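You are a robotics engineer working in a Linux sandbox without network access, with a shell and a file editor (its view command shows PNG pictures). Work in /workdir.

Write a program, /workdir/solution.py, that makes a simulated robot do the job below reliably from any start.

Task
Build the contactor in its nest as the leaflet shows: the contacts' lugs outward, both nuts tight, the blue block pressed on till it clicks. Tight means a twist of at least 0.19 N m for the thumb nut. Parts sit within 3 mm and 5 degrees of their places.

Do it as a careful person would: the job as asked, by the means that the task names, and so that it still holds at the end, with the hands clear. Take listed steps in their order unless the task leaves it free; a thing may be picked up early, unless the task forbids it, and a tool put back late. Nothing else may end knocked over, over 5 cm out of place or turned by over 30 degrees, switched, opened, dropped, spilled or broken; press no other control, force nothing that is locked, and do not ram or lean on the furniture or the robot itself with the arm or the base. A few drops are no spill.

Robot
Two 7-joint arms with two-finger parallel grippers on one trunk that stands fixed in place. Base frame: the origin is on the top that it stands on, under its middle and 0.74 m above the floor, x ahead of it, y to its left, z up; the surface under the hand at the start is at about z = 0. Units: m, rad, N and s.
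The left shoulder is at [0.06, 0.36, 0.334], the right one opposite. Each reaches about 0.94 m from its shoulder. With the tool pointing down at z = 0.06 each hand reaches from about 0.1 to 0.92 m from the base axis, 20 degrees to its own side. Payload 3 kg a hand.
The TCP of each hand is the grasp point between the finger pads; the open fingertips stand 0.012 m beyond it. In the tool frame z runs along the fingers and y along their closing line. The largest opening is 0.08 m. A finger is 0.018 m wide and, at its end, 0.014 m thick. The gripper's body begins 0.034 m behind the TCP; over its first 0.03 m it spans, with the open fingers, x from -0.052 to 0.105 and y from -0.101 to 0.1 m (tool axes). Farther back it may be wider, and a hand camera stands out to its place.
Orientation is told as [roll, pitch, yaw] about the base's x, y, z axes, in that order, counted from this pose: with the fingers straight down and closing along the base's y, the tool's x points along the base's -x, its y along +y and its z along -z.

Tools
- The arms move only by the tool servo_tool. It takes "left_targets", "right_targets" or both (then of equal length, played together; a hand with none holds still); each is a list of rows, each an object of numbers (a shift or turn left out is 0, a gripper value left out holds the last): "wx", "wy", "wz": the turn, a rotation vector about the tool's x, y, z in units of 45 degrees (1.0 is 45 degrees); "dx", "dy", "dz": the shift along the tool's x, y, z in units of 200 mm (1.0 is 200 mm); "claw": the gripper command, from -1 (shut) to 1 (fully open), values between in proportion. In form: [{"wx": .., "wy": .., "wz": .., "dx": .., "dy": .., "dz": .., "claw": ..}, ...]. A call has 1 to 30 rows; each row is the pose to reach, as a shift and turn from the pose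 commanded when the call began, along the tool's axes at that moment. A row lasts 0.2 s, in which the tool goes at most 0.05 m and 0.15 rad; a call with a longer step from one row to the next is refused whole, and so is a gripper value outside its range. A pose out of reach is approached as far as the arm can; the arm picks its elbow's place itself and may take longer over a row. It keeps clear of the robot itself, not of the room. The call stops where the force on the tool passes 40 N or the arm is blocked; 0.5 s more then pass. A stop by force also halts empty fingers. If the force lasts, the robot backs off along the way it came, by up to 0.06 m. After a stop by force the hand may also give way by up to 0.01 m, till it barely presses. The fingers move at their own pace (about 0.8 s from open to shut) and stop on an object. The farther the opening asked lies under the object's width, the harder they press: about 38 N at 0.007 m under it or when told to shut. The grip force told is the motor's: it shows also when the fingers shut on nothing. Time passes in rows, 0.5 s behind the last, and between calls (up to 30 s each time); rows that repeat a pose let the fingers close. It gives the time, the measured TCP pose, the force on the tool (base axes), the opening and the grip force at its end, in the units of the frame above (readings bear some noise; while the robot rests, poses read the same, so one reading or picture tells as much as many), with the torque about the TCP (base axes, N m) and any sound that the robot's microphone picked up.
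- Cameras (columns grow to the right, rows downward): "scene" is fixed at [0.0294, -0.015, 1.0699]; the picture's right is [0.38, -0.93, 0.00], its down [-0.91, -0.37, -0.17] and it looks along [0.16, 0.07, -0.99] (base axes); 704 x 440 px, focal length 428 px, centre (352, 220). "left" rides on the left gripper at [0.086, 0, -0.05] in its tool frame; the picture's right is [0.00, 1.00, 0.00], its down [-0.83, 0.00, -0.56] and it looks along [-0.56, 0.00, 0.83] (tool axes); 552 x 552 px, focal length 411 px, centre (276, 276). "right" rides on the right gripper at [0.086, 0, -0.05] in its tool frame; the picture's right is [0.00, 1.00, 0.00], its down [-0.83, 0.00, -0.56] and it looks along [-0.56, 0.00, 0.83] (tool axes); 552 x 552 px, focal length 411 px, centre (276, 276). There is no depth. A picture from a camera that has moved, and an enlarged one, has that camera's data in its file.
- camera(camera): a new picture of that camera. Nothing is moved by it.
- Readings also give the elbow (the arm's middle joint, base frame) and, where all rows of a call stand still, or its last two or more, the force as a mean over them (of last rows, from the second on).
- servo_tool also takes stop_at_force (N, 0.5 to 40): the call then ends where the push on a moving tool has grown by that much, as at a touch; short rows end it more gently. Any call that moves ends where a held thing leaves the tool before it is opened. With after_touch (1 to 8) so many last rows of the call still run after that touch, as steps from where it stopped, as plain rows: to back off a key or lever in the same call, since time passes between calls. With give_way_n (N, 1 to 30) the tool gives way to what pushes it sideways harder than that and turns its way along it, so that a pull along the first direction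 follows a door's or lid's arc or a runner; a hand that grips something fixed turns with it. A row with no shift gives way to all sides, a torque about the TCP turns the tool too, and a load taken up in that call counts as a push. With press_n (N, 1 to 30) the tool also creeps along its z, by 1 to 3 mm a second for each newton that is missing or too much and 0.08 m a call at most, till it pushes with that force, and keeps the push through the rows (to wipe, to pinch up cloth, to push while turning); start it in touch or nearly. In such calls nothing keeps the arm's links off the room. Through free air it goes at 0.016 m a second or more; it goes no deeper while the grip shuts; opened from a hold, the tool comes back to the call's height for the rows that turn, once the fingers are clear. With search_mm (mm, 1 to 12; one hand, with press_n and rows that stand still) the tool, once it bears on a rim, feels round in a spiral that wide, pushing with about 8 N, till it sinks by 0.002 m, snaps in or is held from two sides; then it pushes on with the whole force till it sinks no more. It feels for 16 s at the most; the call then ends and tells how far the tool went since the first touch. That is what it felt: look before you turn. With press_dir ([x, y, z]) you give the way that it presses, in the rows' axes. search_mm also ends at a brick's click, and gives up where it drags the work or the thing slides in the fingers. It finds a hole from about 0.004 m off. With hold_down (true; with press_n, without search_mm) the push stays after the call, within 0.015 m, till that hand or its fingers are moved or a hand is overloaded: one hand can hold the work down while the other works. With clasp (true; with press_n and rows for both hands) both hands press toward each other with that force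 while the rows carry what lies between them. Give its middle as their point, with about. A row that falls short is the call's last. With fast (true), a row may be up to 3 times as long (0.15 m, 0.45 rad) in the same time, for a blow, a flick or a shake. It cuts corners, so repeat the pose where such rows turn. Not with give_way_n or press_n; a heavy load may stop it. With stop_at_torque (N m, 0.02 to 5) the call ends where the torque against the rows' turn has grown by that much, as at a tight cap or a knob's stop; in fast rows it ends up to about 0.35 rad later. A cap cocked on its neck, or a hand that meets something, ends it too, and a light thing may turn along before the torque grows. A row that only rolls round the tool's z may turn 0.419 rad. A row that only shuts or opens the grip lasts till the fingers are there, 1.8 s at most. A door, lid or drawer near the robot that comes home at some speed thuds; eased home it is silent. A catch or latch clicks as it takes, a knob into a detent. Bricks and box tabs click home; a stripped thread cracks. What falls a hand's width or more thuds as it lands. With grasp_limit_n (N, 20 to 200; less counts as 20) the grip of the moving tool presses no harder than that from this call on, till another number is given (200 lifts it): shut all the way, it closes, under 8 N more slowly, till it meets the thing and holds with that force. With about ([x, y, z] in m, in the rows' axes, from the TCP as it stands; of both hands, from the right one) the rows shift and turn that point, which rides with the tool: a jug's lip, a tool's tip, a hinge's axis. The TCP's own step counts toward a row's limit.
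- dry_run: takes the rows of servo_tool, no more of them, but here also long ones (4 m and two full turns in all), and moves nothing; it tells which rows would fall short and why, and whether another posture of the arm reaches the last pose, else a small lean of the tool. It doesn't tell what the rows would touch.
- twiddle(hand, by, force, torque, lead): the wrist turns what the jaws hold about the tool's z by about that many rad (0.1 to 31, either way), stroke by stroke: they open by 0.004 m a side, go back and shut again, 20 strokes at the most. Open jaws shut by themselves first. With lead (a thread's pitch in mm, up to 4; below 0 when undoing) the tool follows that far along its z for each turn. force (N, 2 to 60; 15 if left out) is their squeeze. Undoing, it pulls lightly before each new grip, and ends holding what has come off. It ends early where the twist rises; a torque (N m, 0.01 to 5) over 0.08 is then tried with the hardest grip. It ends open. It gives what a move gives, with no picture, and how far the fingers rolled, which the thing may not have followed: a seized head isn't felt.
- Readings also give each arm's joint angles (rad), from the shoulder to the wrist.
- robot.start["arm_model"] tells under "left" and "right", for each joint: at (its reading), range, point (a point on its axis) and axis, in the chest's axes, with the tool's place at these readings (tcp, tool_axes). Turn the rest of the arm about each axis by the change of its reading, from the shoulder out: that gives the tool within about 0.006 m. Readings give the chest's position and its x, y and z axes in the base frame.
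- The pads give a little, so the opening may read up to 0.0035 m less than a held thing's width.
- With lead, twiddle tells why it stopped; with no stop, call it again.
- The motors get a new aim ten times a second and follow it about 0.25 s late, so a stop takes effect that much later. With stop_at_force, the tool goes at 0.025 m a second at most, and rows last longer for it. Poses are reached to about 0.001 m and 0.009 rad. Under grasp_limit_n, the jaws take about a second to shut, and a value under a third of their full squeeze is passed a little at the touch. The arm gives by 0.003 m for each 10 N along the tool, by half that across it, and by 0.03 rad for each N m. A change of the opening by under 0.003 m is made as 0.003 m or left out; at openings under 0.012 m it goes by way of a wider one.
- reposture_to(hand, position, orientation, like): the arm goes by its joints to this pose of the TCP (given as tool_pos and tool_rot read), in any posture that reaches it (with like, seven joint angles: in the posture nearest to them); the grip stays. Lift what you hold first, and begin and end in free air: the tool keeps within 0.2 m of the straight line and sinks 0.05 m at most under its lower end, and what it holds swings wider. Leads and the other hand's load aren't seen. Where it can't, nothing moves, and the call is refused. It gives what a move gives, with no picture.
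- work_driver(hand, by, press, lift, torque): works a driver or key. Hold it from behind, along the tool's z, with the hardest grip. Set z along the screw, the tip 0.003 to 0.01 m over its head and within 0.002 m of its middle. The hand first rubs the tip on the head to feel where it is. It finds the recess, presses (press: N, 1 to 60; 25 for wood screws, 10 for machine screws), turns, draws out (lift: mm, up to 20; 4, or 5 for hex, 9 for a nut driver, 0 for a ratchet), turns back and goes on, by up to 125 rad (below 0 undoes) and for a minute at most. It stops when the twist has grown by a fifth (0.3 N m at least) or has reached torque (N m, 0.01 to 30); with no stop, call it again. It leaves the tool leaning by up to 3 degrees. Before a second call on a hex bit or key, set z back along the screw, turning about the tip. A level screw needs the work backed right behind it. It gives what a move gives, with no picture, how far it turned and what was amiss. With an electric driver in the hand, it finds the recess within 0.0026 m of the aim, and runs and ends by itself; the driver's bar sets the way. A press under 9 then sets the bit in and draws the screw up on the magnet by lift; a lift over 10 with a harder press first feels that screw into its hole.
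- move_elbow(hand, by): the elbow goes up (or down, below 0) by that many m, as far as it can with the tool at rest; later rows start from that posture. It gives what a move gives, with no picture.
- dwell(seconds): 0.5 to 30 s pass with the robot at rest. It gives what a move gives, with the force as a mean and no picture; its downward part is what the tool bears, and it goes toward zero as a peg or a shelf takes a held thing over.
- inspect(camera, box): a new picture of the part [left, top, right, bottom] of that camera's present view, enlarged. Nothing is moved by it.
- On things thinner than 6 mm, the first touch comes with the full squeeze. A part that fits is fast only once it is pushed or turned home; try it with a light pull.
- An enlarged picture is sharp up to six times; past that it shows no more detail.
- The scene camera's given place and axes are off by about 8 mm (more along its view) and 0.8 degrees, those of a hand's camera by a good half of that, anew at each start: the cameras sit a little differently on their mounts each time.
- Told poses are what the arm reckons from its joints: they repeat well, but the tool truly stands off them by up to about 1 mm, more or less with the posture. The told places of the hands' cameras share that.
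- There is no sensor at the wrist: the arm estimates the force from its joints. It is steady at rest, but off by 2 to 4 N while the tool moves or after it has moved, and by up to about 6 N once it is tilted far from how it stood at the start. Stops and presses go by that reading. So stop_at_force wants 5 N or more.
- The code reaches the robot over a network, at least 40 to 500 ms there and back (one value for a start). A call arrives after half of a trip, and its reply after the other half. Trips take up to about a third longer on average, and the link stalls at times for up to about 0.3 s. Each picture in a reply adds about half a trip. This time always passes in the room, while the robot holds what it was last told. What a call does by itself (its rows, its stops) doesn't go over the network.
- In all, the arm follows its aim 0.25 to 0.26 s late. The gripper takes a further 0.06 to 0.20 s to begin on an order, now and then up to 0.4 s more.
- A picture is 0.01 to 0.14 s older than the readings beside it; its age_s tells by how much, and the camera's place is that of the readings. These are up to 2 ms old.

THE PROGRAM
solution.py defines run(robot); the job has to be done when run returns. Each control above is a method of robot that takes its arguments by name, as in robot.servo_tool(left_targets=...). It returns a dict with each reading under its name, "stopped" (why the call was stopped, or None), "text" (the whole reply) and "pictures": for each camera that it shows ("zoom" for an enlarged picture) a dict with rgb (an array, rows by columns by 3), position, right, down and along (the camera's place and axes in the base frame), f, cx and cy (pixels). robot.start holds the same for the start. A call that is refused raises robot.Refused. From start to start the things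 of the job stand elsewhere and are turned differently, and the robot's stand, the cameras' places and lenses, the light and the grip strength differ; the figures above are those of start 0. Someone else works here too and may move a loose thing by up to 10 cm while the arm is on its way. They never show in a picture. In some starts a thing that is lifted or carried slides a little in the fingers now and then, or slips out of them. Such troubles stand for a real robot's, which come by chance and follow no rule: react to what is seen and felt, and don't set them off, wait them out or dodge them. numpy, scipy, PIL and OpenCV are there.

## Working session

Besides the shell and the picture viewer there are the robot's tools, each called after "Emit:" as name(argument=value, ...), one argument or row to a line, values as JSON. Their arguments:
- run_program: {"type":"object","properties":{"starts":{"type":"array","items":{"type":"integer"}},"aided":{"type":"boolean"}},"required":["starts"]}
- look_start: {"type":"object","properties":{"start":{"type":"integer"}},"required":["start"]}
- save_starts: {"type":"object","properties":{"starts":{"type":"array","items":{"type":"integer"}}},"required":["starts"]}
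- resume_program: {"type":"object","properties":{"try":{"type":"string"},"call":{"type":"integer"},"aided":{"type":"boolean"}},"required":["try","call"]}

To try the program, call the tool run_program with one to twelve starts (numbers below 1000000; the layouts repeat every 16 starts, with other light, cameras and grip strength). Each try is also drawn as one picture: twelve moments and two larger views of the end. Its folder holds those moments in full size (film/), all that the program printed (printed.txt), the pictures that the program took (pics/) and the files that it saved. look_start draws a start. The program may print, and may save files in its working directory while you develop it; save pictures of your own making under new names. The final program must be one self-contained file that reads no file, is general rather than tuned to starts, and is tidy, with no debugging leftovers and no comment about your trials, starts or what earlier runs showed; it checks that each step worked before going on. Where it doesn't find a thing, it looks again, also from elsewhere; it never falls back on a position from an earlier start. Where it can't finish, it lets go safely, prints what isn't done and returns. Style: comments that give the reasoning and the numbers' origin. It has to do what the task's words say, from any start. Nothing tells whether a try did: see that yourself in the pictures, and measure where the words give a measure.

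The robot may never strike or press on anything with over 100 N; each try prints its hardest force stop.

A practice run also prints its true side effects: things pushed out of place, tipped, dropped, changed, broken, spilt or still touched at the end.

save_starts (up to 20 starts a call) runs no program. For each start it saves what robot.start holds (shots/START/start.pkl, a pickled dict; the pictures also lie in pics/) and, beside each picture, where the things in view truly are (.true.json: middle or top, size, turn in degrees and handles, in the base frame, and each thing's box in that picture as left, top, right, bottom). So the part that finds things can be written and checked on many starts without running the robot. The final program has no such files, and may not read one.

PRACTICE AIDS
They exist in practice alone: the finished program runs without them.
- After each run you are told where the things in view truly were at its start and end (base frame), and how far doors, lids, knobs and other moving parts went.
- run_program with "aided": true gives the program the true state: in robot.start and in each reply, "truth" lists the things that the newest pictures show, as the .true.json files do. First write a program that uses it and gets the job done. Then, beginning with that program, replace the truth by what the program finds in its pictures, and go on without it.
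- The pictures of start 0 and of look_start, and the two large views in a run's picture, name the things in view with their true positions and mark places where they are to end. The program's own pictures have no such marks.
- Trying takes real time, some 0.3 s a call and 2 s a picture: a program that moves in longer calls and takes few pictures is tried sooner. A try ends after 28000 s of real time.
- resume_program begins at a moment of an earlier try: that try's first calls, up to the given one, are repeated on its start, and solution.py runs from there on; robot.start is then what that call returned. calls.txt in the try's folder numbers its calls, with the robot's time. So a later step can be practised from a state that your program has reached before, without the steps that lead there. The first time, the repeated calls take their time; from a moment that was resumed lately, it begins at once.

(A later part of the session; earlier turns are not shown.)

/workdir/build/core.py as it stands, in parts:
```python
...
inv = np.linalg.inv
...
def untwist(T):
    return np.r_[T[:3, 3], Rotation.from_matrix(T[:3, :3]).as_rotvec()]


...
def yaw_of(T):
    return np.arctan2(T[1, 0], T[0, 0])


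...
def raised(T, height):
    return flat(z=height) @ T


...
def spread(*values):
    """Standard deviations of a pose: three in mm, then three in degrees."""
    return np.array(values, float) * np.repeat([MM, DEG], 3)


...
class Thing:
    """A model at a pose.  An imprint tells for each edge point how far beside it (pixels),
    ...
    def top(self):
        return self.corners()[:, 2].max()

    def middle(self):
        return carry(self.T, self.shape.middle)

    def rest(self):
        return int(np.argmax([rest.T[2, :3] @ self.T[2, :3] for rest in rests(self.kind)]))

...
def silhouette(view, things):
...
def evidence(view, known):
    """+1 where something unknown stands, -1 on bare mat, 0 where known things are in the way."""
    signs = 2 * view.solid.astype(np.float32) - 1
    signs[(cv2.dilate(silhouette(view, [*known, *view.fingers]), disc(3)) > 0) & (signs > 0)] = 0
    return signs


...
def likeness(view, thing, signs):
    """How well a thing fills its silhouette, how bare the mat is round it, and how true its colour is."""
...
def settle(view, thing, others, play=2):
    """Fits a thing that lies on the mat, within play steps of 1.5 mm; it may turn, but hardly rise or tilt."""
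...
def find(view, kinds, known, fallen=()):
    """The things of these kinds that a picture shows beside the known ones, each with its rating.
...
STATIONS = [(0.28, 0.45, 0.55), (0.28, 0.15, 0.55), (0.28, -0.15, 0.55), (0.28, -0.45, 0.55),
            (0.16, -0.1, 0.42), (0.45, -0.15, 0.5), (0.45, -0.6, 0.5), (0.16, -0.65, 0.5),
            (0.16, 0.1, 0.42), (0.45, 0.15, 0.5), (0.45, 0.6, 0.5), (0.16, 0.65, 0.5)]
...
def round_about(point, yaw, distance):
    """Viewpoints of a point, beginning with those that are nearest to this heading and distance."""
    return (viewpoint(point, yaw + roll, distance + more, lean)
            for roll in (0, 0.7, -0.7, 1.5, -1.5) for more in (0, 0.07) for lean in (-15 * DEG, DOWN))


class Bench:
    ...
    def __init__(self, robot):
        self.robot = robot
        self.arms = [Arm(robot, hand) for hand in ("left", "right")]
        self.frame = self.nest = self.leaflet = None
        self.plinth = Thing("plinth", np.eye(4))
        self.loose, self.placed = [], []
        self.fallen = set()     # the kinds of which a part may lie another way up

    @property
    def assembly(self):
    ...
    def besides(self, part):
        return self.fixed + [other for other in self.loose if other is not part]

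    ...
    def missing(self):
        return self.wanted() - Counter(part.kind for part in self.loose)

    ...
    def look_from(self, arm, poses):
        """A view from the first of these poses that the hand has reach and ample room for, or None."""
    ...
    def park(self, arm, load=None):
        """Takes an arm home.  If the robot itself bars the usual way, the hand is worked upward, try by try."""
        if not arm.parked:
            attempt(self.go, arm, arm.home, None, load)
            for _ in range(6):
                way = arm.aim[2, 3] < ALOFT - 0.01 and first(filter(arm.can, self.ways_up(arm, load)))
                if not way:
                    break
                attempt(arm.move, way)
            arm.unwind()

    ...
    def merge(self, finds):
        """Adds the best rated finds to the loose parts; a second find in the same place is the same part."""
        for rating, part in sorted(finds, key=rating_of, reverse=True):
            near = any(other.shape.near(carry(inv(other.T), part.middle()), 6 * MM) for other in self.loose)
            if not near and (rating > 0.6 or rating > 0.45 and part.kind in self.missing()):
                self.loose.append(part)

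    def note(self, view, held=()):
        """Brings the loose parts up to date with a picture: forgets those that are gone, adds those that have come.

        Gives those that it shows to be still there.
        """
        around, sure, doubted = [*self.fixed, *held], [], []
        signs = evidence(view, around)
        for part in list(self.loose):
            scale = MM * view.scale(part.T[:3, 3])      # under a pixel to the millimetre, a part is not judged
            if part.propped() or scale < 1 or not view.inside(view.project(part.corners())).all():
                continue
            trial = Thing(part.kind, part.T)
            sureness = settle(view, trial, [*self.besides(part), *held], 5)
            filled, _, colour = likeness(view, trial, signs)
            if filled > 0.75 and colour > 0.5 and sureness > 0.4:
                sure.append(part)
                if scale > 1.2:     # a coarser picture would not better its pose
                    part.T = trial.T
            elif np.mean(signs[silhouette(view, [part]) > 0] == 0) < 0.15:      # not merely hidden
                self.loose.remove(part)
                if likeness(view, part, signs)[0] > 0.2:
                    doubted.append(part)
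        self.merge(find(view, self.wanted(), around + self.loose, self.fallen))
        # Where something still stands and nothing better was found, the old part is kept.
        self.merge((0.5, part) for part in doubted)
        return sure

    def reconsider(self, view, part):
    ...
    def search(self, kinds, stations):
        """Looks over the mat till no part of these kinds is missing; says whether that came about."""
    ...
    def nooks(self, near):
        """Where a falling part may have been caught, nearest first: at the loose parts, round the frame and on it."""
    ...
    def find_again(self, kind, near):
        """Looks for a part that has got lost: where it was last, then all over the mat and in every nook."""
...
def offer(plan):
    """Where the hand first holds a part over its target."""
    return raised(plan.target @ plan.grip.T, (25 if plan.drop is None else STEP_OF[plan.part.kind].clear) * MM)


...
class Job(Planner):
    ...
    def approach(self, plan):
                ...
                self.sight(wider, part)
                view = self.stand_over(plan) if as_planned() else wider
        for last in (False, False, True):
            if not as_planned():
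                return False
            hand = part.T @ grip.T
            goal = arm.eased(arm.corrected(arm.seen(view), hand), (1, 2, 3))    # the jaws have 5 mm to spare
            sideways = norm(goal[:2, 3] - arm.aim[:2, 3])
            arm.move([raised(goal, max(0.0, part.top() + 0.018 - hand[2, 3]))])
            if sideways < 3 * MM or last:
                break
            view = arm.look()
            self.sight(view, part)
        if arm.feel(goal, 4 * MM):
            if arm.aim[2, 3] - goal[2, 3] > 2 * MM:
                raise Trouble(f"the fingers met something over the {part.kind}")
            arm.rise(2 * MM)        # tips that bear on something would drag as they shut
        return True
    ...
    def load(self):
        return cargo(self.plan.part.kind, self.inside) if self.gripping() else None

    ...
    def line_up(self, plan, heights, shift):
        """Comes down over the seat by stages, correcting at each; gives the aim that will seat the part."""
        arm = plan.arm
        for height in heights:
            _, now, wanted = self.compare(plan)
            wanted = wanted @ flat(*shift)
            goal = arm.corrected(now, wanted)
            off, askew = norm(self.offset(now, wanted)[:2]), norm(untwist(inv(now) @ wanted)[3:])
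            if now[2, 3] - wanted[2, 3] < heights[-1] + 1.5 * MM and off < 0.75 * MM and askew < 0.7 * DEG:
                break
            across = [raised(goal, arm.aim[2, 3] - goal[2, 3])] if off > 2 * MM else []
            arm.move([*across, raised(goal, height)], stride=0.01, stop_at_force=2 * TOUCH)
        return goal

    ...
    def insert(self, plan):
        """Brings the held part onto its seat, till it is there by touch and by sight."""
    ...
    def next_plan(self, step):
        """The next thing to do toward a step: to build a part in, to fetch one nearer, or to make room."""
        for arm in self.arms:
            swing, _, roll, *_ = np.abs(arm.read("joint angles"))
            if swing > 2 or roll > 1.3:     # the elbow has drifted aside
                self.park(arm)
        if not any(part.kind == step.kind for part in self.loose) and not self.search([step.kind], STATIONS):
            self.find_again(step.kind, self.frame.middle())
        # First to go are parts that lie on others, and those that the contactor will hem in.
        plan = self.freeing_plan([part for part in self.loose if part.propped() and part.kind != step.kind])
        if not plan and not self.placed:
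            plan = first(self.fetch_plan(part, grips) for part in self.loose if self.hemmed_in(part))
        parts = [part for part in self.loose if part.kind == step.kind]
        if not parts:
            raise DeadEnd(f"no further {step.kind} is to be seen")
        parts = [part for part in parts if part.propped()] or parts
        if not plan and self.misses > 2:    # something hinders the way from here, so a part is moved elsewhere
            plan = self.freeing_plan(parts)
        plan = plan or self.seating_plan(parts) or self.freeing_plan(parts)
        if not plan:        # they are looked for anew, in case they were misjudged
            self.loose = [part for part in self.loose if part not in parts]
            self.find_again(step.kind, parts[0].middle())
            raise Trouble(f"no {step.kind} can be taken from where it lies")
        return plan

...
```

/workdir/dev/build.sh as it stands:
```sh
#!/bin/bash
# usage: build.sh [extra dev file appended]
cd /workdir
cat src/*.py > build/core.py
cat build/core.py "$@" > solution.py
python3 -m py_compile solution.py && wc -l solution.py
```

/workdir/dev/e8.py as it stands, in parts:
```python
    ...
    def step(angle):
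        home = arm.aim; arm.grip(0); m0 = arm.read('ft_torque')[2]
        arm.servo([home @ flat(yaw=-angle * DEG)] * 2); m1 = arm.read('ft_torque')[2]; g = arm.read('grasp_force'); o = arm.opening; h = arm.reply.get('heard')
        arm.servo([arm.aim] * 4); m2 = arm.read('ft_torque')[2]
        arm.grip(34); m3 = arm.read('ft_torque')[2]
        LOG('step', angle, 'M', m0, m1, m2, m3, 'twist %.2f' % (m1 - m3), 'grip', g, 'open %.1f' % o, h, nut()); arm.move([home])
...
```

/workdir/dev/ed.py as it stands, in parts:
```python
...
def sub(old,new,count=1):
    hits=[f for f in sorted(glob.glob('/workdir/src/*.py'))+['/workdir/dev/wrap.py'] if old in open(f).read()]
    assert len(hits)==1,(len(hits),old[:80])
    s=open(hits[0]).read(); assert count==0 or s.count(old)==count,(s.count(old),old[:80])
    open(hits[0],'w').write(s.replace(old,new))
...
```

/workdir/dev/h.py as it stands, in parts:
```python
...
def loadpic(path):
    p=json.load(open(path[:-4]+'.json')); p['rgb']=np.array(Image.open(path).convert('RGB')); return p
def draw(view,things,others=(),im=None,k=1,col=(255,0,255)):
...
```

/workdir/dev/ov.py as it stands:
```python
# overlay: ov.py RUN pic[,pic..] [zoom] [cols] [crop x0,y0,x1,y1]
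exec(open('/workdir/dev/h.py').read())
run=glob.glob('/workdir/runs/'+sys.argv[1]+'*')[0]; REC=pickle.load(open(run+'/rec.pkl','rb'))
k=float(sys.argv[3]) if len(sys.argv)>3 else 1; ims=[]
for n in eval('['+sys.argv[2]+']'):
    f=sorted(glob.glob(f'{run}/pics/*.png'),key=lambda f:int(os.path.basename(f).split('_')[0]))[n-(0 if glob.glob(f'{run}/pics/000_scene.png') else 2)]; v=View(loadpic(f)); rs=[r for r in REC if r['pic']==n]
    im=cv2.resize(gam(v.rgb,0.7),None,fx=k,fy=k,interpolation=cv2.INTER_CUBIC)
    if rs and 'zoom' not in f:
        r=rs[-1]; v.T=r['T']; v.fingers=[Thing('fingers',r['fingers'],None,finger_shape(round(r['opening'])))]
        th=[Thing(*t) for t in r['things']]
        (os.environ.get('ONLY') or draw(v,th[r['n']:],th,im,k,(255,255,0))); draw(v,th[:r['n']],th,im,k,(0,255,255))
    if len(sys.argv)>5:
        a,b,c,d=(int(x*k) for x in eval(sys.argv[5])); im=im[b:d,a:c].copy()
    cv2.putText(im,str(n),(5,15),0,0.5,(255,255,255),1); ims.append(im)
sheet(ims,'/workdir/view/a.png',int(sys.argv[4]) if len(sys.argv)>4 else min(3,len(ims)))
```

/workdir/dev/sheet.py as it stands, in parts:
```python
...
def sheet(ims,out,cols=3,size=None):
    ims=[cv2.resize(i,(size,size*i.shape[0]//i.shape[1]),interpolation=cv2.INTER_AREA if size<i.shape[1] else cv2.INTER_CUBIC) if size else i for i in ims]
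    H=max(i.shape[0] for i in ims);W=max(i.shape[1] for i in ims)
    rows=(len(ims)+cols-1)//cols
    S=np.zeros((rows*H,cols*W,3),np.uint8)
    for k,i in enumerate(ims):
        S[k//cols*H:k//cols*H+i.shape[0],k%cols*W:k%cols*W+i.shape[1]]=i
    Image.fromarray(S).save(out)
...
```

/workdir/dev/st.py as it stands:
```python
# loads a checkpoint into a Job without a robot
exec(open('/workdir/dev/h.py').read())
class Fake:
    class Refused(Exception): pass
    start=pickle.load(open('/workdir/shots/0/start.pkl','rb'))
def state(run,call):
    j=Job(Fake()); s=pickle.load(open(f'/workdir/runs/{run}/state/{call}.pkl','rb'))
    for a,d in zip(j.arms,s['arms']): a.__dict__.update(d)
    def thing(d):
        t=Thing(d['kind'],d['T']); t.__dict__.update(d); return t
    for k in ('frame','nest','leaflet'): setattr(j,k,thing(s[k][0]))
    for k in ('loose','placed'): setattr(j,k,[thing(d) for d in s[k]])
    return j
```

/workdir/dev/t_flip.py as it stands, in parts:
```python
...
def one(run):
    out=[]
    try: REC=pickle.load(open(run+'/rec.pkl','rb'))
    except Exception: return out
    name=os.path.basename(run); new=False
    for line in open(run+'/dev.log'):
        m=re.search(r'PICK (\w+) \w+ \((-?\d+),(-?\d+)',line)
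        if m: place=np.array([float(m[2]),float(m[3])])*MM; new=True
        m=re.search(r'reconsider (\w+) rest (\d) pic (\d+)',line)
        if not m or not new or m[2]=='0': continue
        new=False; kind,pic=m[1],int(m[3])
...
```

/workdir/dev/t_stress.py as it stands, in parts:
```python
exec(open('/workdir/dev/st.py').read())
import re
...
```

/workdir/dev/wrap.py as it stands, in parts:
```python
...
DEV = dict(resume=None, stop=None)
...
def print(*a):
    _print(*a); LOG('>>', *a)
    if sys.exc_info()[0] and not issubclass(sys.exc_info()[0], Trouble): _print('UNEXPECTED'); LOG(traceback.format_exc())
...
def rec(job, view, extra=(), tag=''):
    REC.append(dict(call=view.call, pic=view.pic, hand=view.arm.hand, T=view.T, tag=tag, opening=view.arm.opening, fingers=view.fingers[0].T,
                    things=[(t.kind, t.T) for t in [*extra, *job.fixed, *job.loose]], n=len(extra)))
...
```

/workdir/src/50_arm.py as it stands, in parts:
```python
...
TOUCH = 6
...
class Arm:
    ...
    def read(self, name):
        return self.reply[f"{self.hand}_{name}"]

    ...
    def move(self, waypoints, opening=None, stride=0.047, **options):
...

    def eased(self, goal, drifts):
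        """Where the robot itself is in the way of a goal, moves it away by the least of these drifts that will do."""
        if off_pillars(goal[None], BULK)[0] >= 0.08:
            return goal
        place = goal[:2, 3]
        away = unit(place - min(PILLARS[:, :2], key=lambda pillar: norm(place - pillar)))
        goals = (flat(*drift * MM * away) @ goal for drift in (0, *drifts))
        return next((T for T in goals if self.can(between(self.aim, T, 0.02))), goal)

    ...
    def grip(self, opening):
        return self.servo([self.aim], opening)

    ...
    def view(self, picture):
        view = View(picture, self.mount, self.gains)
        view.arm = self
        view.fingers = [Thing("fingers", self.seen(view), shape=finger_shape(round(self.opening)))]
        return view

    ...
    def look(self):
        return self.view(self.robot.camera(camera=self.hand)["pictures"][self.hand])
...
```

View /workdir/view/a.png

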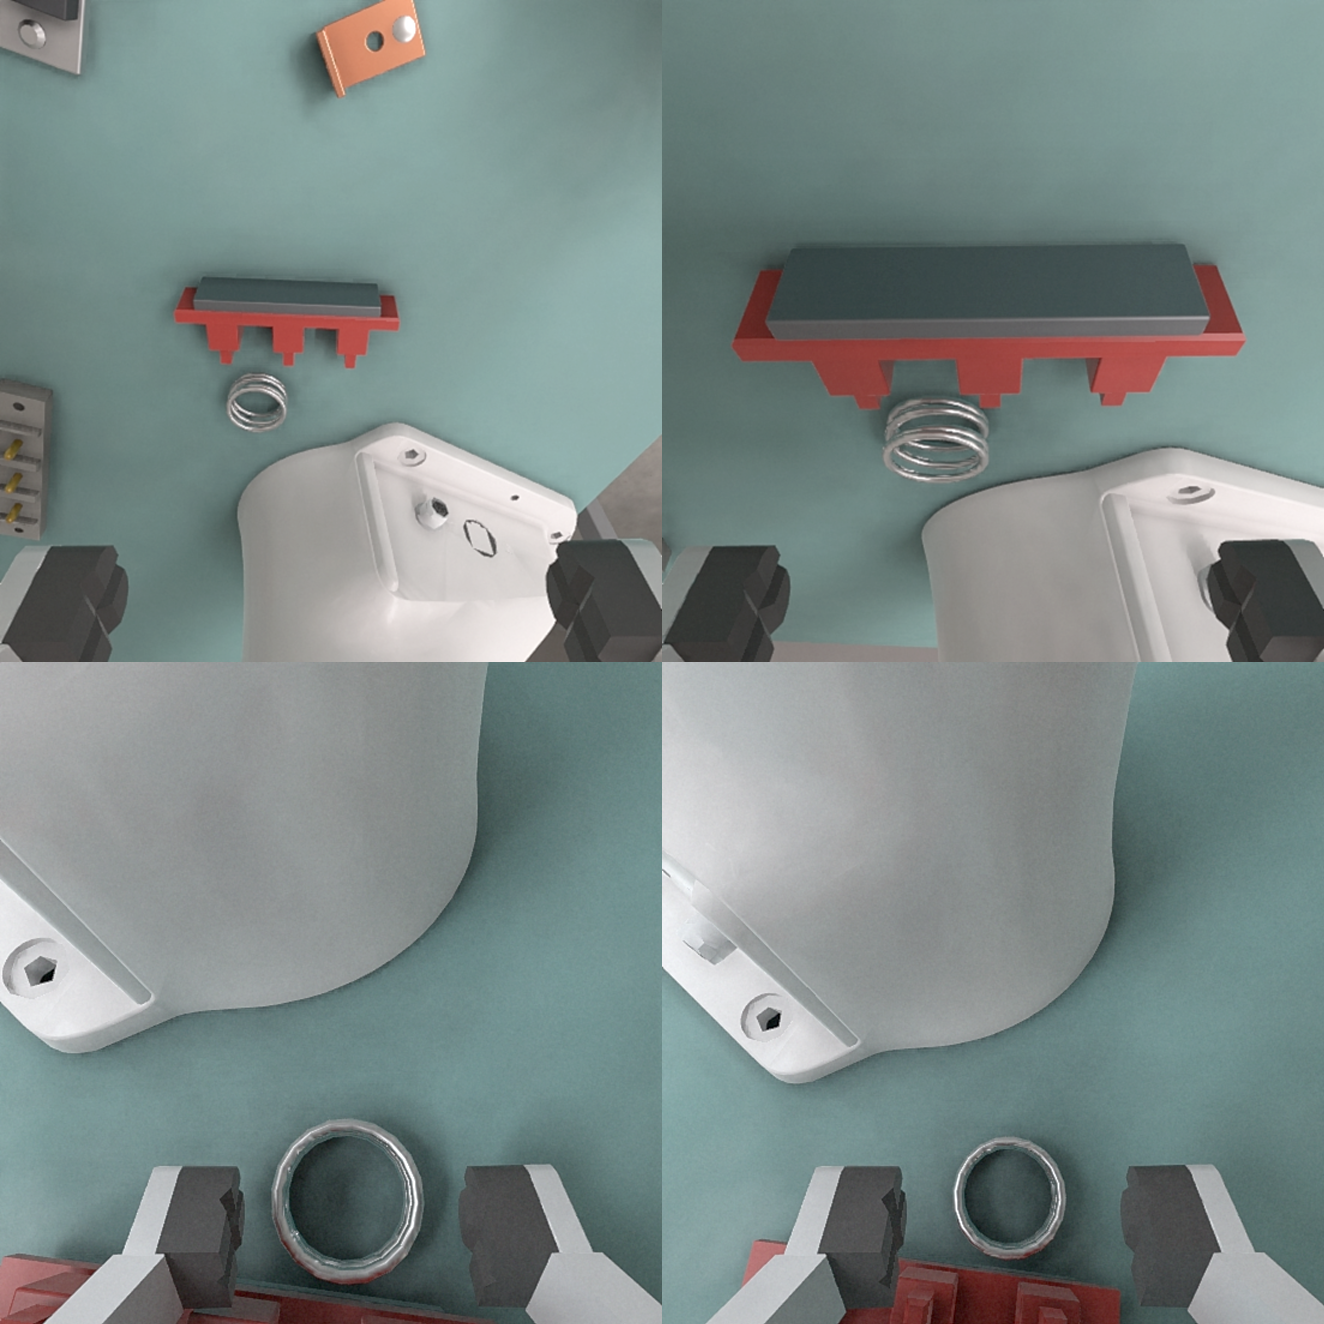

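```bash
cd /workdir; cat src/40_finding.py | sed -n 1,200p
```

```text
# ---------------------------------------------------------- finding things

def fill(canvas, outlines, value=1):
    for pixels in outlines:
        corners = np.round(np.clip(pixels, -2e4, 2e4) * 16).astype(np.int32)
        cv2.fillConvexPoly(canvas, cv2.convexHull(corners), value, shift=4)
    return canvas


def plugged(mask):
    """Fills a mask's holes: bores count as part of the thing round them, as they do in View.solid."""
    outlines, _ = cv2.findContours(mask, cv2.RETR_EXTERNAL, cv2.CHAIN_APPROX_SIMPLE)
    return cv2.drawContours(mask, outlines, -1, 1, cv2.FILLED)


def disc(radius):
    return cv2.getStructuringElement(cv2.MORPH_ELLIPSE, (2 * radius + 1, 2 * radius + 1))


def shrunk(image, factor):
    return cv2.resize(image, None, fx=factor, fy=factor, interpolation=cv2.INTER_AREA)


def silhouette(view, things):
    canvas = np.zeros_like(view.solid)
    for thing in things:
        hulls = (carry(thing.T, hull) for hull in thing.shape.hulls)
        ahead = [view.project(hull) for hull in hulls if carry(inv(view.T), hull)[:, 2].max() > 0]
        canvas |= plugged(fill(np.zeros_like(canvas), ahead))
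    return canvas


def white_balance(view):
    """The gains for red, green and blue that undo a camera's colour cast: the fingers are plain grey."""
    grey = view.rgb[cv2.erode(silhouette(view, view.fingers), disc(15)) > 0].mean(0)
    return grey[1] / grey


def stencil(outlines, rim):
    """A silhouette and the band round it, and where their picture begins."""
    everything = np.vstack(outlines)
    corner = np.floor(everything.min(0)).astype(int) - rim - 1
    size = np.ceil(everything.max(0)).astype(int) + rim + 2 - corner
    inner = plugged(fill(np.zeros(size[::-1], np.uint8), [pixels - corner for pixels in outlines]))
    return inner, cv2.dilate(inner, disc(rim)) - inner, corner


def best_match(signs, inner, band):
    match = cv2.matchTemplate(signs, np.float32(inner / inner.sum() - band / band.sum()) / 2, cv2.TM_CCORR)
    _, score, _, place = cv2.minMaxLoc(match)
    return score, np.array(place)


def window(image, corner, size):
    """A cut-out that may reach over the picture's border, where it is zero."""
    return cv2.warpAffine(image, np.c_[np.eye(2), -corner], tuple(int(n) for n in size), flags=cv2.INTER_NEAREST)


def evidence(view, known):
    """+1 where something unknown stands, -1 on bare mat, 0 where known things are in the way."""
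    signs = 2 * view.solid.astype(np.float32) - 1
    signs[(cv2.dilate(silhouette(view, [*known, *view.fingers]), disc(3)) > 0) & (signs > 0)] = 0
    return signs


def tinted(tint, kind):
    """How well a tint suits a kind of thing.  Glare washes a colour out, so strong colours get more tolerance."""
    return np.exp(-(norm(tint - TINTS[kind], axis=-1) / (0.3 + 0.8 * norm(TINTS[kind]))) ** 4)


def likeness(view, thing, signs):
    """How well a thing fills its silhouette, how bare the mat is round it, and how true its colour is."""
    outlines = [view.project(carry(thing.T, hull)) for hull in thing.shape.hulls]
    if not view.inside(np.vstack(outlines)).any():
        return 0.0, 0.0, 0.0
    inner, band, corner = stencil(outlines, max(2, int(4 * MM * view.scale(thing.T[:3, 3]))))
    cut, tint = (window(image, corner, inner.shape[::-1]) for image in (signs, view.tint))
    mine = (inner > 0) & (cut > 0)
    if not mine.any():
        return cut[inner > 0].mean(), 0.0, 0.0
    return cut[inner > 0].mean(), -cut[band > 0].mean(), tinted(np.median(tint[mine], 0), thing.kind)


def guesses(view, signs, blob, kind, rest):
    """The poses of a thing, lying on the mat like rest, whose silhouettes match a blob best."""
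    shape = SHAPES[kind]
    middle = carry(rest, shape.middle)
    pixel, area = blob.mean(0), len(blob)
    spot = view.ground(pixel, middle[2])
    shrink = min(1.0, 45 / area ** 0.5)
    small = shrunk(signs, shrink)
    play = int(np.ptp(blob, axis=0).max() * shrink * 0.4) + 2
    period = PERIODS[kind] if abs(rest[2, 2]) > 0.95 else 360
    yaws, found = np.arange(0, max(period, 1), 7.5) * DEG, []
    for yaw in yaws:
        T = flat(*spot, yaw) @ pose(-middle) @ rest
        outlines = [(view.project(carry(T, hull)) + 0.5) * shrink - 0.5 for hull in shape.hulls]
        if not 0.12 < cv2.contourArea(cv2.convexHull(np.vstack(outlines).astype(np.float32))) / area / shrink ** 2 < 3:
            found.append((-1, T))
            continue
        inner, band, corner = stencil(outlines, 3)
        cut = window(small, corner - play, np.array(inner.shape[::-1]) + 2 * play)
        score, place = best_match(cut, inner, band)
        found.append((score, pose(view.ground(pixel + (place - play) / shrink, middle[2]) - spot) @ T))
    scores = np.array([score for score, _ in found])
    peaks = (scores >= np.roll(scores, 1)) & (scores >= np.roll(scores, -1)) & (scores > max(0.55, scores.max() - 0.1))
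    return [found[i][1] for i in np.argsort(-scores) if peaks[i]][:4]


def settle(view, thing, others, play=2):
    """Fits a thing that lies on the mat, within play steps of 1.5 mm; it may turn, but hardly rise or tilt."""
    blur, freedom = max(0.75, 0.8 / (MM * view.scale(thing.T[:3, 3]))), thing.freedom(3, 0.1, 5)
    steps, place = span(play, 2 * blur), pose(thing.T[:3, 3])
    poses = place @ lattice(steps, steps, 0, 0, 0, span(freedom[3:].any(), 3)) @ inv(place) @ thing.T
    sureness, thing.T = best_fit(view, thing, poses, freedom, others, blur, play - 1)
    return sureness


def rate(view, thing, signs, others):
    """Fits a thing that lies on the mat.  Gives its rating by silhouette, colour and edges, and its merit.

    The rating favours a face with few edges; the merit counts the edges that are borne out, against those that are not.
    """
    sureness = settle(view, thing, others)
    filled, bare, colour = likeness(view, thing, signs)
    outline = (filled + bare) / 2 * colour
    merit = outline ** 2 * (sureness - 0.35) * len(view.visible(thing, others)) * (0.8 if thing.rest() else 1)
    return outline * sureness ** 0.5, merit


def identify(view, signs, blob, choice, known):
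    """The thing that explains a blob best, out of a choice of kinds and rests, with its rating."""
    # From too far off nothing can be told; a part shows at least 150 square mm, and the stand under 70000.
    scale = MM * view.scale(view.ground(blob.mean(0))) if len(blob) >= 100 else 0
    if scale <= 0.6 or not 150 < len(blob) / scale ** 2 < 70000:
        return 0, None
    things = (Thing(kind, T) for kind, rest in choice for T in guesses(view, signs, blob, kind, rest))
    rated = [(*rate(view, thing, signs, known), thing) for thing in things if likeness(view, thing, signs)[2] > 0.3]
    rating, merit, best = max(rated, key=rating_of, default=(0, 0, None))
    # Which way up it lies, and which way round if fallen, is decided by merit, among poses that rate nearly as well.
    rivals = [(more, thing) for less, more, thing in rated
              if less > 0.8 * rating and thing.kind == best.kind and (thing.rest() or best.rest())]
    return rating, max([(merit, best), *rivals], key=rating_of)[1]


def find(view, kinds, known, fallen=()):
    """The things of these kinds that a picture shows beside the known ones, each with its rating.

    Kinds named in fallen may lie any way up.
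    """
    signs, found = evidence(view, known), []
    count, labels = cv2.connectedComponents(cv2.morphologyEx(np.uint8(signs > 0), cv2.MORPH_OPEN, disc(2)))
    choice = [(kind, rest.T) for kind in kinds for rest in rests(kind)[:None if kind in fallen else 1]]
    for label in range(1, count):
        for _ in range(3):      # things that overlap in the picture make one blob
            rating, best = identify(view, signs, np.argwhere((labels == label) & (signs > 0))[:, ::-1], choice, known)
            if rating < 0.3:
                break
            found.append((rating, best))
            signs = evidence(view, [*known, *(thing for _, thing in found)])
    return found


def attitudes(kind):
    """The ways in which a part may be turned as it lies on others: up to 45 degrees off a rest."""
    tilts = [T for T in lattice(0, 0, 0, span(3, 15), span(3, 15), 0) if tilt_of(T) < 48 * DEG]
    for rest in rests(kind):
        period = PERIODS[kind] if abs(rest.T[2, 2]) > 0.95 else 360
        for angle, tilt in itertools.product(range(0, period or 1, 15), tilts):
            yield (tilt @ flat(yaw=angle * DEG) @ rest.T)[:3, :3]


def discount(view, known):
    """Marks the edges in a view that the known things account for, and dims them in its grain."""
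    view.accounted = lines = np.zeros(view.solid.shape, np.uint8)
    for thing in known:
        _, pixels, normals = view.edges(thing, view.visible(thing, known))
        for pixel, along in zip(pixels, 2 * normals[:, ::-1] * (1, -1)):
            cv2.line(lines, *np.round([pixel - along, pixel + along]).astype(int).tolist(), 1, 3)
    view.grain = view.grain * (1 - np.float32(0.8) * lines[..., None])


def newly_borne_out(view, thing, known):
    """As borne_out, but edges that are accounted for count half: those of the assembly suit many a false pose."""
    columns, rows = np.round(view.edges(thing, view.visible(thing, known))[1]).astype(int).T
    return borne_out(view, thing, known) * (1 - 0.5 * view.accounted[rows, columns])


def suspects(view, kind, point, known):
    """Rough guesses, from one picture, at a part that lies anyhow near point; the likeliest first."""
    shape, signs, eye = SHAPES[kind], evidence(view, known), view.T[:3, 3]
    # The part is made 44 pixels long, so that half a step of turn moves its ends by about three.
    shrink = 44 / (norm(shape.high - shape.low) * view.scale(point))
    colour = np.where(signs < 0, -1, tinted(view.tint, kind) * (3 + signs) / 4 - 0.2)
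    image = shrunk(np.float32(np.dstack([view.grain, colour])), shrink)
    # All stamps are laid on all places within 80 mm that have some of the part's colour.
    centre, reach = view.project(point) * shrink, int(0.08 * view.scale(point) * shrink)
    cut = window(cv2.GaussianBlur(image, (0, 0), 1), np.round(centre) - reach - 24, [2 * reach + 48] * 2)
    patches = np.lib.stride_tricks.sliding_window_view(cut, (48, 48, 3))[:, :, 0]
    promise = cv2.blur(cut[..., 2].clip(0) * norm(cut[..., :2], axis=2), (25, 25))[24:-23, 24:-23]
```

```bash
cd /workdir; cat > /tmp/n59.py <<'E'
exec(open('/workdir/dev/st.py').read())
run='/workdir/runs/058_start135'
j=state('058_start135',199); j.fallen={'carrier'}
REC=pickle.load(open(run+'/rec.pkl','rb')); r=[r for r in REC if r['pic']==59][-1]
p=loadpic(run+'/pics/248_right.png'); arm=j.arms[1]; arm.reply=dict(arm.reply); arm.reply['right_opening']=0.08
v=arm.view(p); print(np.abs(v.T-r['T']).max())
part=[t for t in j.loose if t.kind=='carrier'][0]
signs=evidence(v,j.fixed)
trial=Thing(part.kind,part.T); s=settle(v,trial,j.besides(part),5); print('sure',s,'like',likeness(v,trial,signs),'old',likeness(v,part,signs), np.round(untwist(inv(part.T)@trial.T)/spread(1,1,1,1,1,1),1))
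print('hidden',np.mean(signs[silhouette(v,[part])>0]==0))
im=gam(v.rgb,0.7).copy(); draw(v,[part],[part],im,1,(255,255,0)); 
im2=np.uint8((signs+1)*127)[...,None].repeat(3,2)
print([(round(a,2),t.kind,t.rest(),np.round(t.T[:3,3],3)) for a,t in find(v,['carrier'],j.besides(part),j.fallen)])
sheet([im,im2],'/workdir/view/a.png',2)
E
python3 /tmp/n59.py
```

```text
1.317376763232403e-11
sure 0.48629245162010193 like (np.float32(-0.015275814), np.float32(0.83577865), np.float64(0.9999856793950508)) old (np.float32(-0.01597066), np.float32(0.825414), np.float64(0.9999857834097631)) [-0.   0.1 -0.1  0.   0.4 -0. ]
hidden 0.0
[]
```

View /workdir/view/a.png

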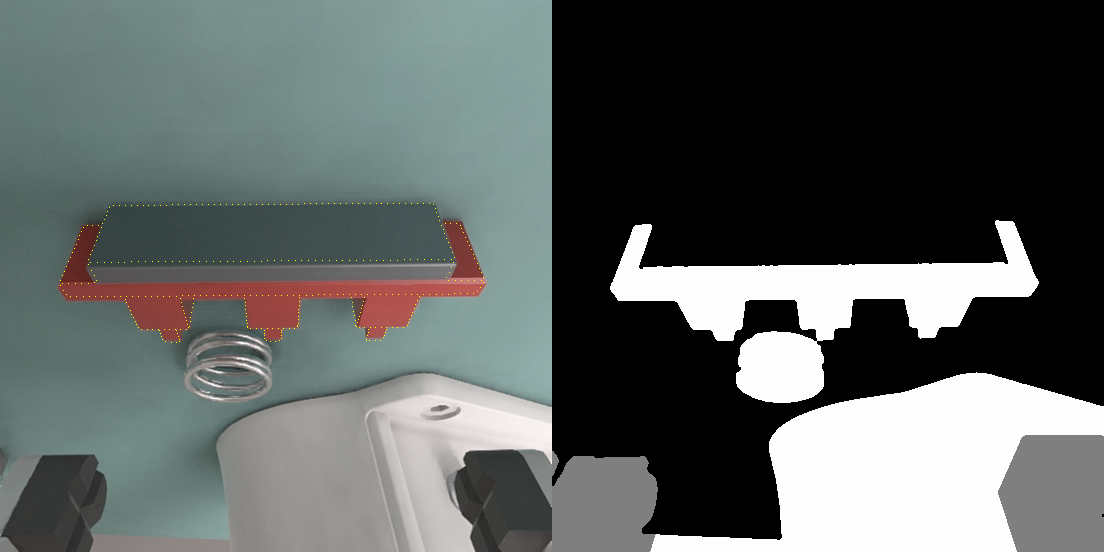

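```bash
cd /workdir; cat > /tmp/gone.py <<'E'
import glob,re
n=0;runs=0
for f in sorted(glob.glob('runs/0[3-5]*/dev.log')):
    L=open(f).read().splitlines()
    if not any('stock' in l for l in L): continue
    runs+=1
    for i,l in enumerate(L):
        m=re.match(r'\s*(\d+)\s+gone (\w+) (.*) pic (\d+)',l)
        if m and not any(re.search(rf'new {m[2]} .* pic {m[4]}$',k) for k in L[i:i+6]):
            nxt=next((k for k in L[i:] if f'new {m[2]}' in k),'')
            picks=[k.split()[2] for k in L[i:L.index(nxt) if nxt else None] if 'PICK' in k]
            print(f[5:17],l.strip(),'| then',nxt.strip()[:60],'| picks between',picks); n+=1
print(n,runs)
E
python3 /tmp/gone.py | cut -c1-220 | tail -40
```

```text
030_start21/ 458    gone contact (373,-590,0) -96d pic 122 | then 514    new contact (344,-674,0) -91d rest 0 pic 135 | picks between ['contact', 'contact', 'contact']
030_start29/ 68    gone nut (394,-287,-0) 0d pic 27 | then 217    new nut (396,-286,0) -0d rest 0 pic 67 | picks between ['coil', 'spring', 'carrier', 'carrier', 'rail', 'rail']
030_start29/ 68    gone bridge (289,-270,0) 112d pic 27 | then 212    new bridge (291,-269,0) 112d rest 0 pic 66 | picks between ['coil', 'spring', 'carrier', 'carrier', 'rail', 'rail']
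030_start29/ 76    gone bridge (112,-152,0) 33d pic 29 | then 212    new bridge (291,-269,0) 112d rest 0 pic 66 | picks between ['coil', 'spring', 'carrier', 'carrier', 'rail', 'rail']
030_start29/ 76    gone spring (361,-192,-0) 0d pic 29 | then 81    new spring (361,-198,-0) 0d rest 0 pic 30 | picks between []
030_start31/ 374    gone contact (180,-149,0) 105d pic 107 | then 455    new contact (202,-53,-0) 117d rest 0 pic 133 | picks between ['contact', 'contact', 'contact']
033_start6/d 643    gone nut (365,-358,0) 0d pic 198 | then 690    new nut (362,-358,-0) 0d rest 0 pic 216 | picks between []
034_start33/ 480    gone bridge (407,-150,0) 138d pic 144 | then  | picks between ['bridge', 'bridge', 'bridge', 'bridge', 'chute', 'nut', 'nut', 'block']
034_start35/ 114    gone nut (178,-57,-0) 0d pic 37 | then 196    new nut (180,-56,0) 0d rest 0 pic 60 | picks between ['block', 'coil', 'spring', 'carrier']
034_start40/ 177    gone contact (180,193,0) 18d pic 55 | then  | picks between ['carrier', 'rail', 'rail', 'contact', 'contact', 'contact', 'contact', 'contact', 'contact', 'contact', 'contact', 'bridge', 'bridge', 'bri
034_start53/ 73    gone bridge (227,-350,0) 30d pic 28 | then 173    new bridge (230,-347,-0) 30d rest 0 pic 51 | picks between ['bridge', 'contact', 'coil', 'coil', 'spring']
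034_start53/ 79    gone nut (409,-323,-0) -0d pic 29 | then 84    new nut (410,-320,-0) -0d rest 0 pic 30 | picks between ['bridge']
034_start53/ 79    gone nut (230,-510,-0) -0d pic 29 | then 84    new nut (410,-320,-0) -0d rest 0 pic 30 | picks between ['bridge']
034_start53/ 183    gone contact (373,-591,0) -96d pic 53 | then 489    new contact (373,-591,-0) -96d rest 0 pic 130 | picks between ['spring', 'spring', 'spring', 'carrier', 'carrier', 'rail', 'rail', 'rail', 'contact'
038_start76/ 708    gone block (361,-17,-0) 95d pic 193 | then 716    new block (333,-107,-0) 87d rest 0 pic 198 | picks between []
041_start69/ 219    gone contact (372,-592,0) -96d pic 58 | then 234    new contact (411,-504,0) 10d rest 0 pic 61 | picks between []
041_start69/ 462    gone contact (411,-504,0) 10d pic 123 | then 526    new contact (439,-172,0) -100d rest 0 pic 137 | picks between ['contact', 'contact', 'contact']
043_start57/ 66    gone contact (415,-0,0) -81d pic 27 | then 79    new contact (454,88,0) -113d rest 0 pic 30 | picks between ['bridge']
043_start58/ 64    gone contact (373,-158,0) 171d pic 27 | then 274    new contact (389,-210,0) 173d rest 0 pic 86 | picks between ['contact', 'coil', 'spring', 'carrier', 'carrier', 'rail', 'rail', 'contact', 'contact']
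043_start71/ 523    gone bridge (194,-173,-0) 19d pic 154 | then 723    new bridge (271,-124,-0) 34d rest 0 pic 226 | picks between ['bridge', 'bridge', 'bridge', 'bridge']
044_start64/ 172    gone block (198,55,-0) 168d pic 54 | then 318    new block (200,54,-0) 169d rest 0 pic 96 | picks between ['carrier', 'rail', 'rail', 'rail', 'contact', 'contact', 'contact']
044_start67/ 97    gone contact (318,-190,0) 154d pic 34 | then 262    new contact (297,-284,-0) 148d rest 0 pic 79 | picks between ['block', 'coil', 'spring', 'carrier', 'carrier', 'rail', 'rail', 'rail', 'contact']
051_start117 201    gone nut (230,-508,-0) 0d pic 57 | then 735    new nut (230,-508,0) 0d rest 0 pic 202 | picks between ['spring', 'carrier', 'carrier', 'rail', 'rail', 'contact', 'contact', 'contact', 'contact', 'cont
058_start135 217    gone carrier (147,199,10) -163d tilt 90 pic 59 | then  | picks between ['spring', 'spring', 'spring', 'spring', 'spring', 'spring', 'spring']
24 88
```

```bash
cd /workdir; cp -r src /tmp/src_058; cat dev/ed.py; cat > /tmp/e1.py <<'E'
import sys; sys.path.insert(0,'/workdir/dev'); from ed import *
sub('''        self.fallen = set()     # the kinds of which a part may lie another way up
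''','''        self.fallen = set()     # the kinds of which a part may lie another way up
        self.vanished = {}      # by kind, where a part was last seen before it went missing
''')
sub('''        around, sure, doubted = [*self.fixed, *held], [], []
''','''        around, sure, gone, doubted = [*self.fixed, *held], [], [], []
''')
sub('''            if filled > 0.75 and colour > 0.5 and sureness > 0.4:
                sure.append(part)
''','''            fitting = colour > 0.5 and sureness > 0.4
            if fitting and filled > 0.75:
                sure.append(part)
''')
sub('''                self.loose.remove(part)
                if likeness(view, part, signs)[0] > 0.2:
                    doubted.append(part)
''','''                self.loose.remove(part)
                gone.append(part)
                if likeness(view, part, signs)[0] > (-0.4 if fitting else 0.2):     # a steel face may mirror the mat
                    doubted.append(part)
''')
sub('''        self.merge((0.5, part) for part in doubted)
''','''        self.merge((0.5, part) for part in doubted)
        self.vanished.update({part.kind: part.middle() for part in gone if part.kind in self.missing()})
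''')
sub('''            if not arm.parked:
                self.note(arm.look())
''','''            if not arm.parked:      # from far enough to show the neighbours too, which may have been moved
                self.note(self.look_from(arm, round_about(nooks[0], yaw_of(arm.aim), 0.24)) or arm.look())
''')
sub('''        if not any(part.kind == step.kind for part in self.loose) and not self.search([step.kind], STATIONS):
''','''        vanished, self.vanished = self.vanished, {}
        for kind, place in vanished.items():
            if kind in self.missing():      # wherever it is now, no hand must come down on it
                self.find_again(kind, place)
        if not any(part.kind == step.kind for part in self.loose) and not self.search([step.kind], STATIONS):
''')
sub('''            arm.move([raised(goal, max(0.0, part.top() + 0.018 - hand[2, 3]))])
''','''            arm.creep([raised(goal, max(0.0, part.top() + 0.018 - hand[2, 3]))])
''')
sub('''            arm.move([*across, raised(goal, height)], stride=0.01, stop_at_force=2 * TOUCH)
''','''            arm.creep([*across, raised(goal, height)])
''')
sub('''    def eased(self, goal, drifts):
''','''    def creep(self, waypoints):
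        """Moves slowly, where the hand comes close to things; a bump ends the move."""
        self.move(waypoints, stride=0.01, stop_at_force=2 * TOUCH)

    def eased(self, goal, drifts):
''')
sub('''    """Where the hand first holds a part over its target."""
    return raised(plan.target @ plan.grip.T, (25 if plan.drop is None else''','''    """Where the hand first holds a part over its target; on the mat, higher than any loose part (39 mm)."""
    return raised(plan.target @ plan.grip.T, (45 if plan.drop is None else''')
E
python3 /tmp/e1.py; cat > dev/opt_res.py <<'E'


DEV['resume']='/workdir/runs/058_start135/state/199.pkl'
DEV['stop']=lambda j: len(j.placed)>2
_restore=restore
def restore(j, state):
    _restore(j, state); j.fallen={'carrier'}
E
dev/build.sh dev/wrap.py dev/opt_res.py; grep -n "^19[5-9]\|^20[0-2]" runs/058_start135/calls.txt; awk 'length>120' src/*.py
```

```text
import glob
def sub(old,new,count=1):
    hits=[f for f in sorted(glob.glob('/workdir/src/*.py'))+['/workdir/dev/wrap.py'] if old in open(f).read()]
    assert len(hits)==1,(len(hits),old[:80])
    s=open(hits[0]).read(); assert count==0 or s.count(old)==count,(s.count(old),old[:80])
    open(hits[0],'w').write(s.replace(old,new))
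def block(start,end,new):
    "replaces from start up to (not including) end"
    hits=[f for f in sorted(glob.glob('/workdir/src/*.py'))+['/workdir/dev/wrap.py'] if start in open(f).read()]
    assert len(hits)==1,(len(hits),start)
    s=open(hits[0]).read(); assert s.count(start)==1,start; i=s.index(start); j=s.index(end,i+len(start)) if end else len(s)
    open(hits[0],'w').write(s[:i]+new+s[j:])
2639 solution.py
195:195 270.1 s servo_tool
196:196 271.7 s servo_tool
197:197 271.9 s dry_run
198:198 272.9 s servo_tool
199:199 273.1 s camera
200:200 274.4 s dry_run
201:201 281.1 s servo_tool
202:202 283.1 s servo_tool
```

Emit:
resume_program(
  try="058_start135",
  call=199,
)

```text
start 135: the program ran to its end; ended at 466 s after 140 calls; force stops 0; side effects: none; picture: runs/059_start135/film.png
truly, at the start (base frame, m): magnet coil middle [0.29, 0.213, 0.014], turned 29.0 degrees; return spring middle [0.144, 0.272, 0.007], turned 133.0 degrees; contact carrier middle [0.138, 0.17, 0.02], turned 20.0 degrees; contact bridge middle [0.191, -0.173, 0.006], turned 18.0 degrees; contact bridge middle [0.459, -0.131, 0.006], turned -51.0 degrees; contact bridge middle [0.444, 0.089, 0.006], turned 93.0 degrees; terminal rail middle [0.262, 0.373, 0.011], turned -90.0 degrees; fixed contact middle [0.201, -0.01, 0.01], turned -168.0 degrees; fixed contact middle [0.507, -0.352, 0.01], turned -89.0 degrees; fixed contact middle [0.445, 0.017, 0.01], turned -165.0 degrees; terminal rail middle [0.416, 0.394, 0.011], turned -160.0 degrees; fixed contact middle [0.387, -0.165, 0.01], turned 0.0 degrees; fixed contact middle [0.384, 0.069, 0.01], turned 1.0 degrees; fixed contact middle [0.15, 0.097, 0.01], turned 130.0 degrees; arc chute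 middle [0.439, 0.185, 0.02], turned -78.0 degrees; thumb nut middle [0.213, -0.102, 0.007], turned -96.0 degrees
truly, at the end (base frame, m): magnet coil middle [0.301, 0.05, 0.026], turned 0.0 degrees; return spring middle [0.301, 0.049, 0.047], turned 132.0 degrees; contact carrier middle [0.299, 0.05, 0.074], turned -90.0 degrees; contact bridge middle [0.191, -0.173, 0.006], turned 18.0 degrees; contact bridge middle [0.459, -0.131, 0.006], turned -51.0 degrees; contact bridge middle [0.36, 0.261, 0.006], turned 90.0 degrees; terminal rail middle [0.262, 0.373, 0.011], turned -90.0 degrees; fixed contact middle [0.201, -0.01, 0.01], turned -168.0 degrees; fixed contact middle [0.507, -0.352, 0.01], turned -89.0 degrees; fixed contact middle [0.44, -0.017, 0.01], turned -150.0 degrees; terminal rail middle [0.416, 0.394, 0.011], turned -160.0 degrees; fixed contact middle [0.387, -0.165, 0.01], turned 0.0 degrees; fixed contact middle [0.321, -0.12, 0.01], turned -1.0 degrees; fixed contact middle [0.15, 0.097, 0.01], turned 130.0 degrees; arc chute middle [0.48, 0.302, 0.02], turned -90.0 degrees; thumb nut middle [0.213, -0.102, 0.007], turned -96.0 degrees
Setback: no spring can be taken from where it lies
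```

```bash
cd /workdir; grep -v "\[dry\]\|held\|  off" runs/059_start135/dev.log | cut -c1-200 | head -70
```

```text
   0 checkpoint cpu 1
  14 PICK carrier right (147,199,10) -163d tilt 90 w 73.8 hand (139,224,19) -73d tilt 15 -> MAT (370,-297,10) -150d tilt 90 drop None rest 1 1
  19    reconsider carrier rest 1 pic 3
  19    not sighted carrier pic 3
  28    took 0.3 0.1 1.0 -0.0 0.0 0.6 z 10.5 sup 0.62 open 73.6 pic 4
  33    gone contact (386,-162,0) 0d pic 5
  33    gone nut (394,-76,0) 0d pic 5
  33    gone bridge (191,-175,-0) 19d pic 5
  33    gone contact (321,-121,0) -1d pic 5
  35    [servo_tool stopped: stopped in row 5 (right hand): the force on the tool changed by as much as was asked; the ]
  38    new nut (392,-68,0) -0d rest 0 pic 6
  38    new contact (384,-160,0) 7d rest 0 pic 6
  38    new bridge (188,-172,-0) 19d rest 0 pic 6
  38    new contact (318,-115,-0) 0d rest 0 pic 6
  38 checkpoint cpu 8
  52    new spring (144,270,0) 0d rest 0 pic 10
  52 >> Setback: no spring can be taken from where it lies
  52 checkpoint cpu 11
  58 PICK spring left (144,270,0) 0d w 31.6 hand (147,264,21) 120d tilt 55 -> MAT (140,-40,0) 0d drop None rest 0 0
  62    reconsider spring rest 0 pic 11
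  67    took 2.1 -0.2 -3.2 0.4 0.1 0.0 z 0.2 sup 0.69 open 29.6 pic 12
  74    [servo_tool stopped: stopped in row 5 (left hand): the force on the tool changed by as much as was asked; the c]
  77 checkpoint cpu 18
  78 PICK spring left (140,-40,0) 0d w 31.6 hand (140,-40,16) 120d -> (0,0,40) -80d drop 0.0 rest 0 0
  81    reconsider spring rest 0 pic 15
  86    took 0.7 0.2 0.3 0.0 0.1 0.0 z 0.2 sup 0.68 open 30.2 pic 16
  96    [servo_tool stopped: stopped in row 6 (left hand): the force on the tool changed by as much as was asked; the c]
  97    left -0.1
 100    SITS spring 0.7 -0.8 0.4 -0.7 -0.5 -0.0 sup 0.69 0.70 0.61 0.58 0.44 pic 21
 100 checkpoint cpu 20
 102 PICK carrier left (370,-297,10) -150d tilt 90 w 73.8 hand (355,-272,17) 120d tilt 30 -> MAT (417,-260,2) 90d tilt 10 drop None rest 1 0
 106    reconsider carrier rest 1 pic 22
 110    took 0.6 -0.0 0.3 0.1 0.0 0.1 z 10.6 sup 0.65 open 73.6 pic 23
 119 checkpoint cpu 22
 120 PICK carrier left (416,-260,0) 90d w 17.8 hand (416,-260,28) 90d -> (0,0,54) -0d drop 0.0 rest 0 0
 123    reconsider carrier rest 0 pic 26
 127    took 0.8 -0.0 0.5 0.3 0.1 0.2 z 0.7 sup 0.82 open 17.5 pic 27
 136    [servo_tool stopped: stopped in row 6 (left hand): the force on the tool changed by as much as was asked; the c]
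 137    left -0.1
 140    SITS carrier -0.3 0.5 0.2 -0.0 0.2 0.1 sup 0.81 0.66 0.59 0.52 0.47 pic 32
 140 checkpoint cpu 24
 140 END real 149 cpu 24
```

```bash
cd /workdir; ls runs/059_start135/pics | head -30 | tr '\n' ' '; python3 dev/ov.py 059_start135 5,6 1.3 2
```

```text
230_right.json 230_right.png 251_right.json 251_right.png 260_right.json 260_right.png 265_right.json 265_right.png 271_right.json 271_right.png 283_zoom.json 283_zoom.png 284_zoom.json 284_zoom.png 285_zoom.json 285_zoom.png 286_zoom.json 286_zoom.png 297_left.json 297_left.png 302_left.json 302_left.png 307_left.json 307_left.png 313_left.json 313_left.png 317_left.json 317_left.png 322_left.json 322_left.png 
```

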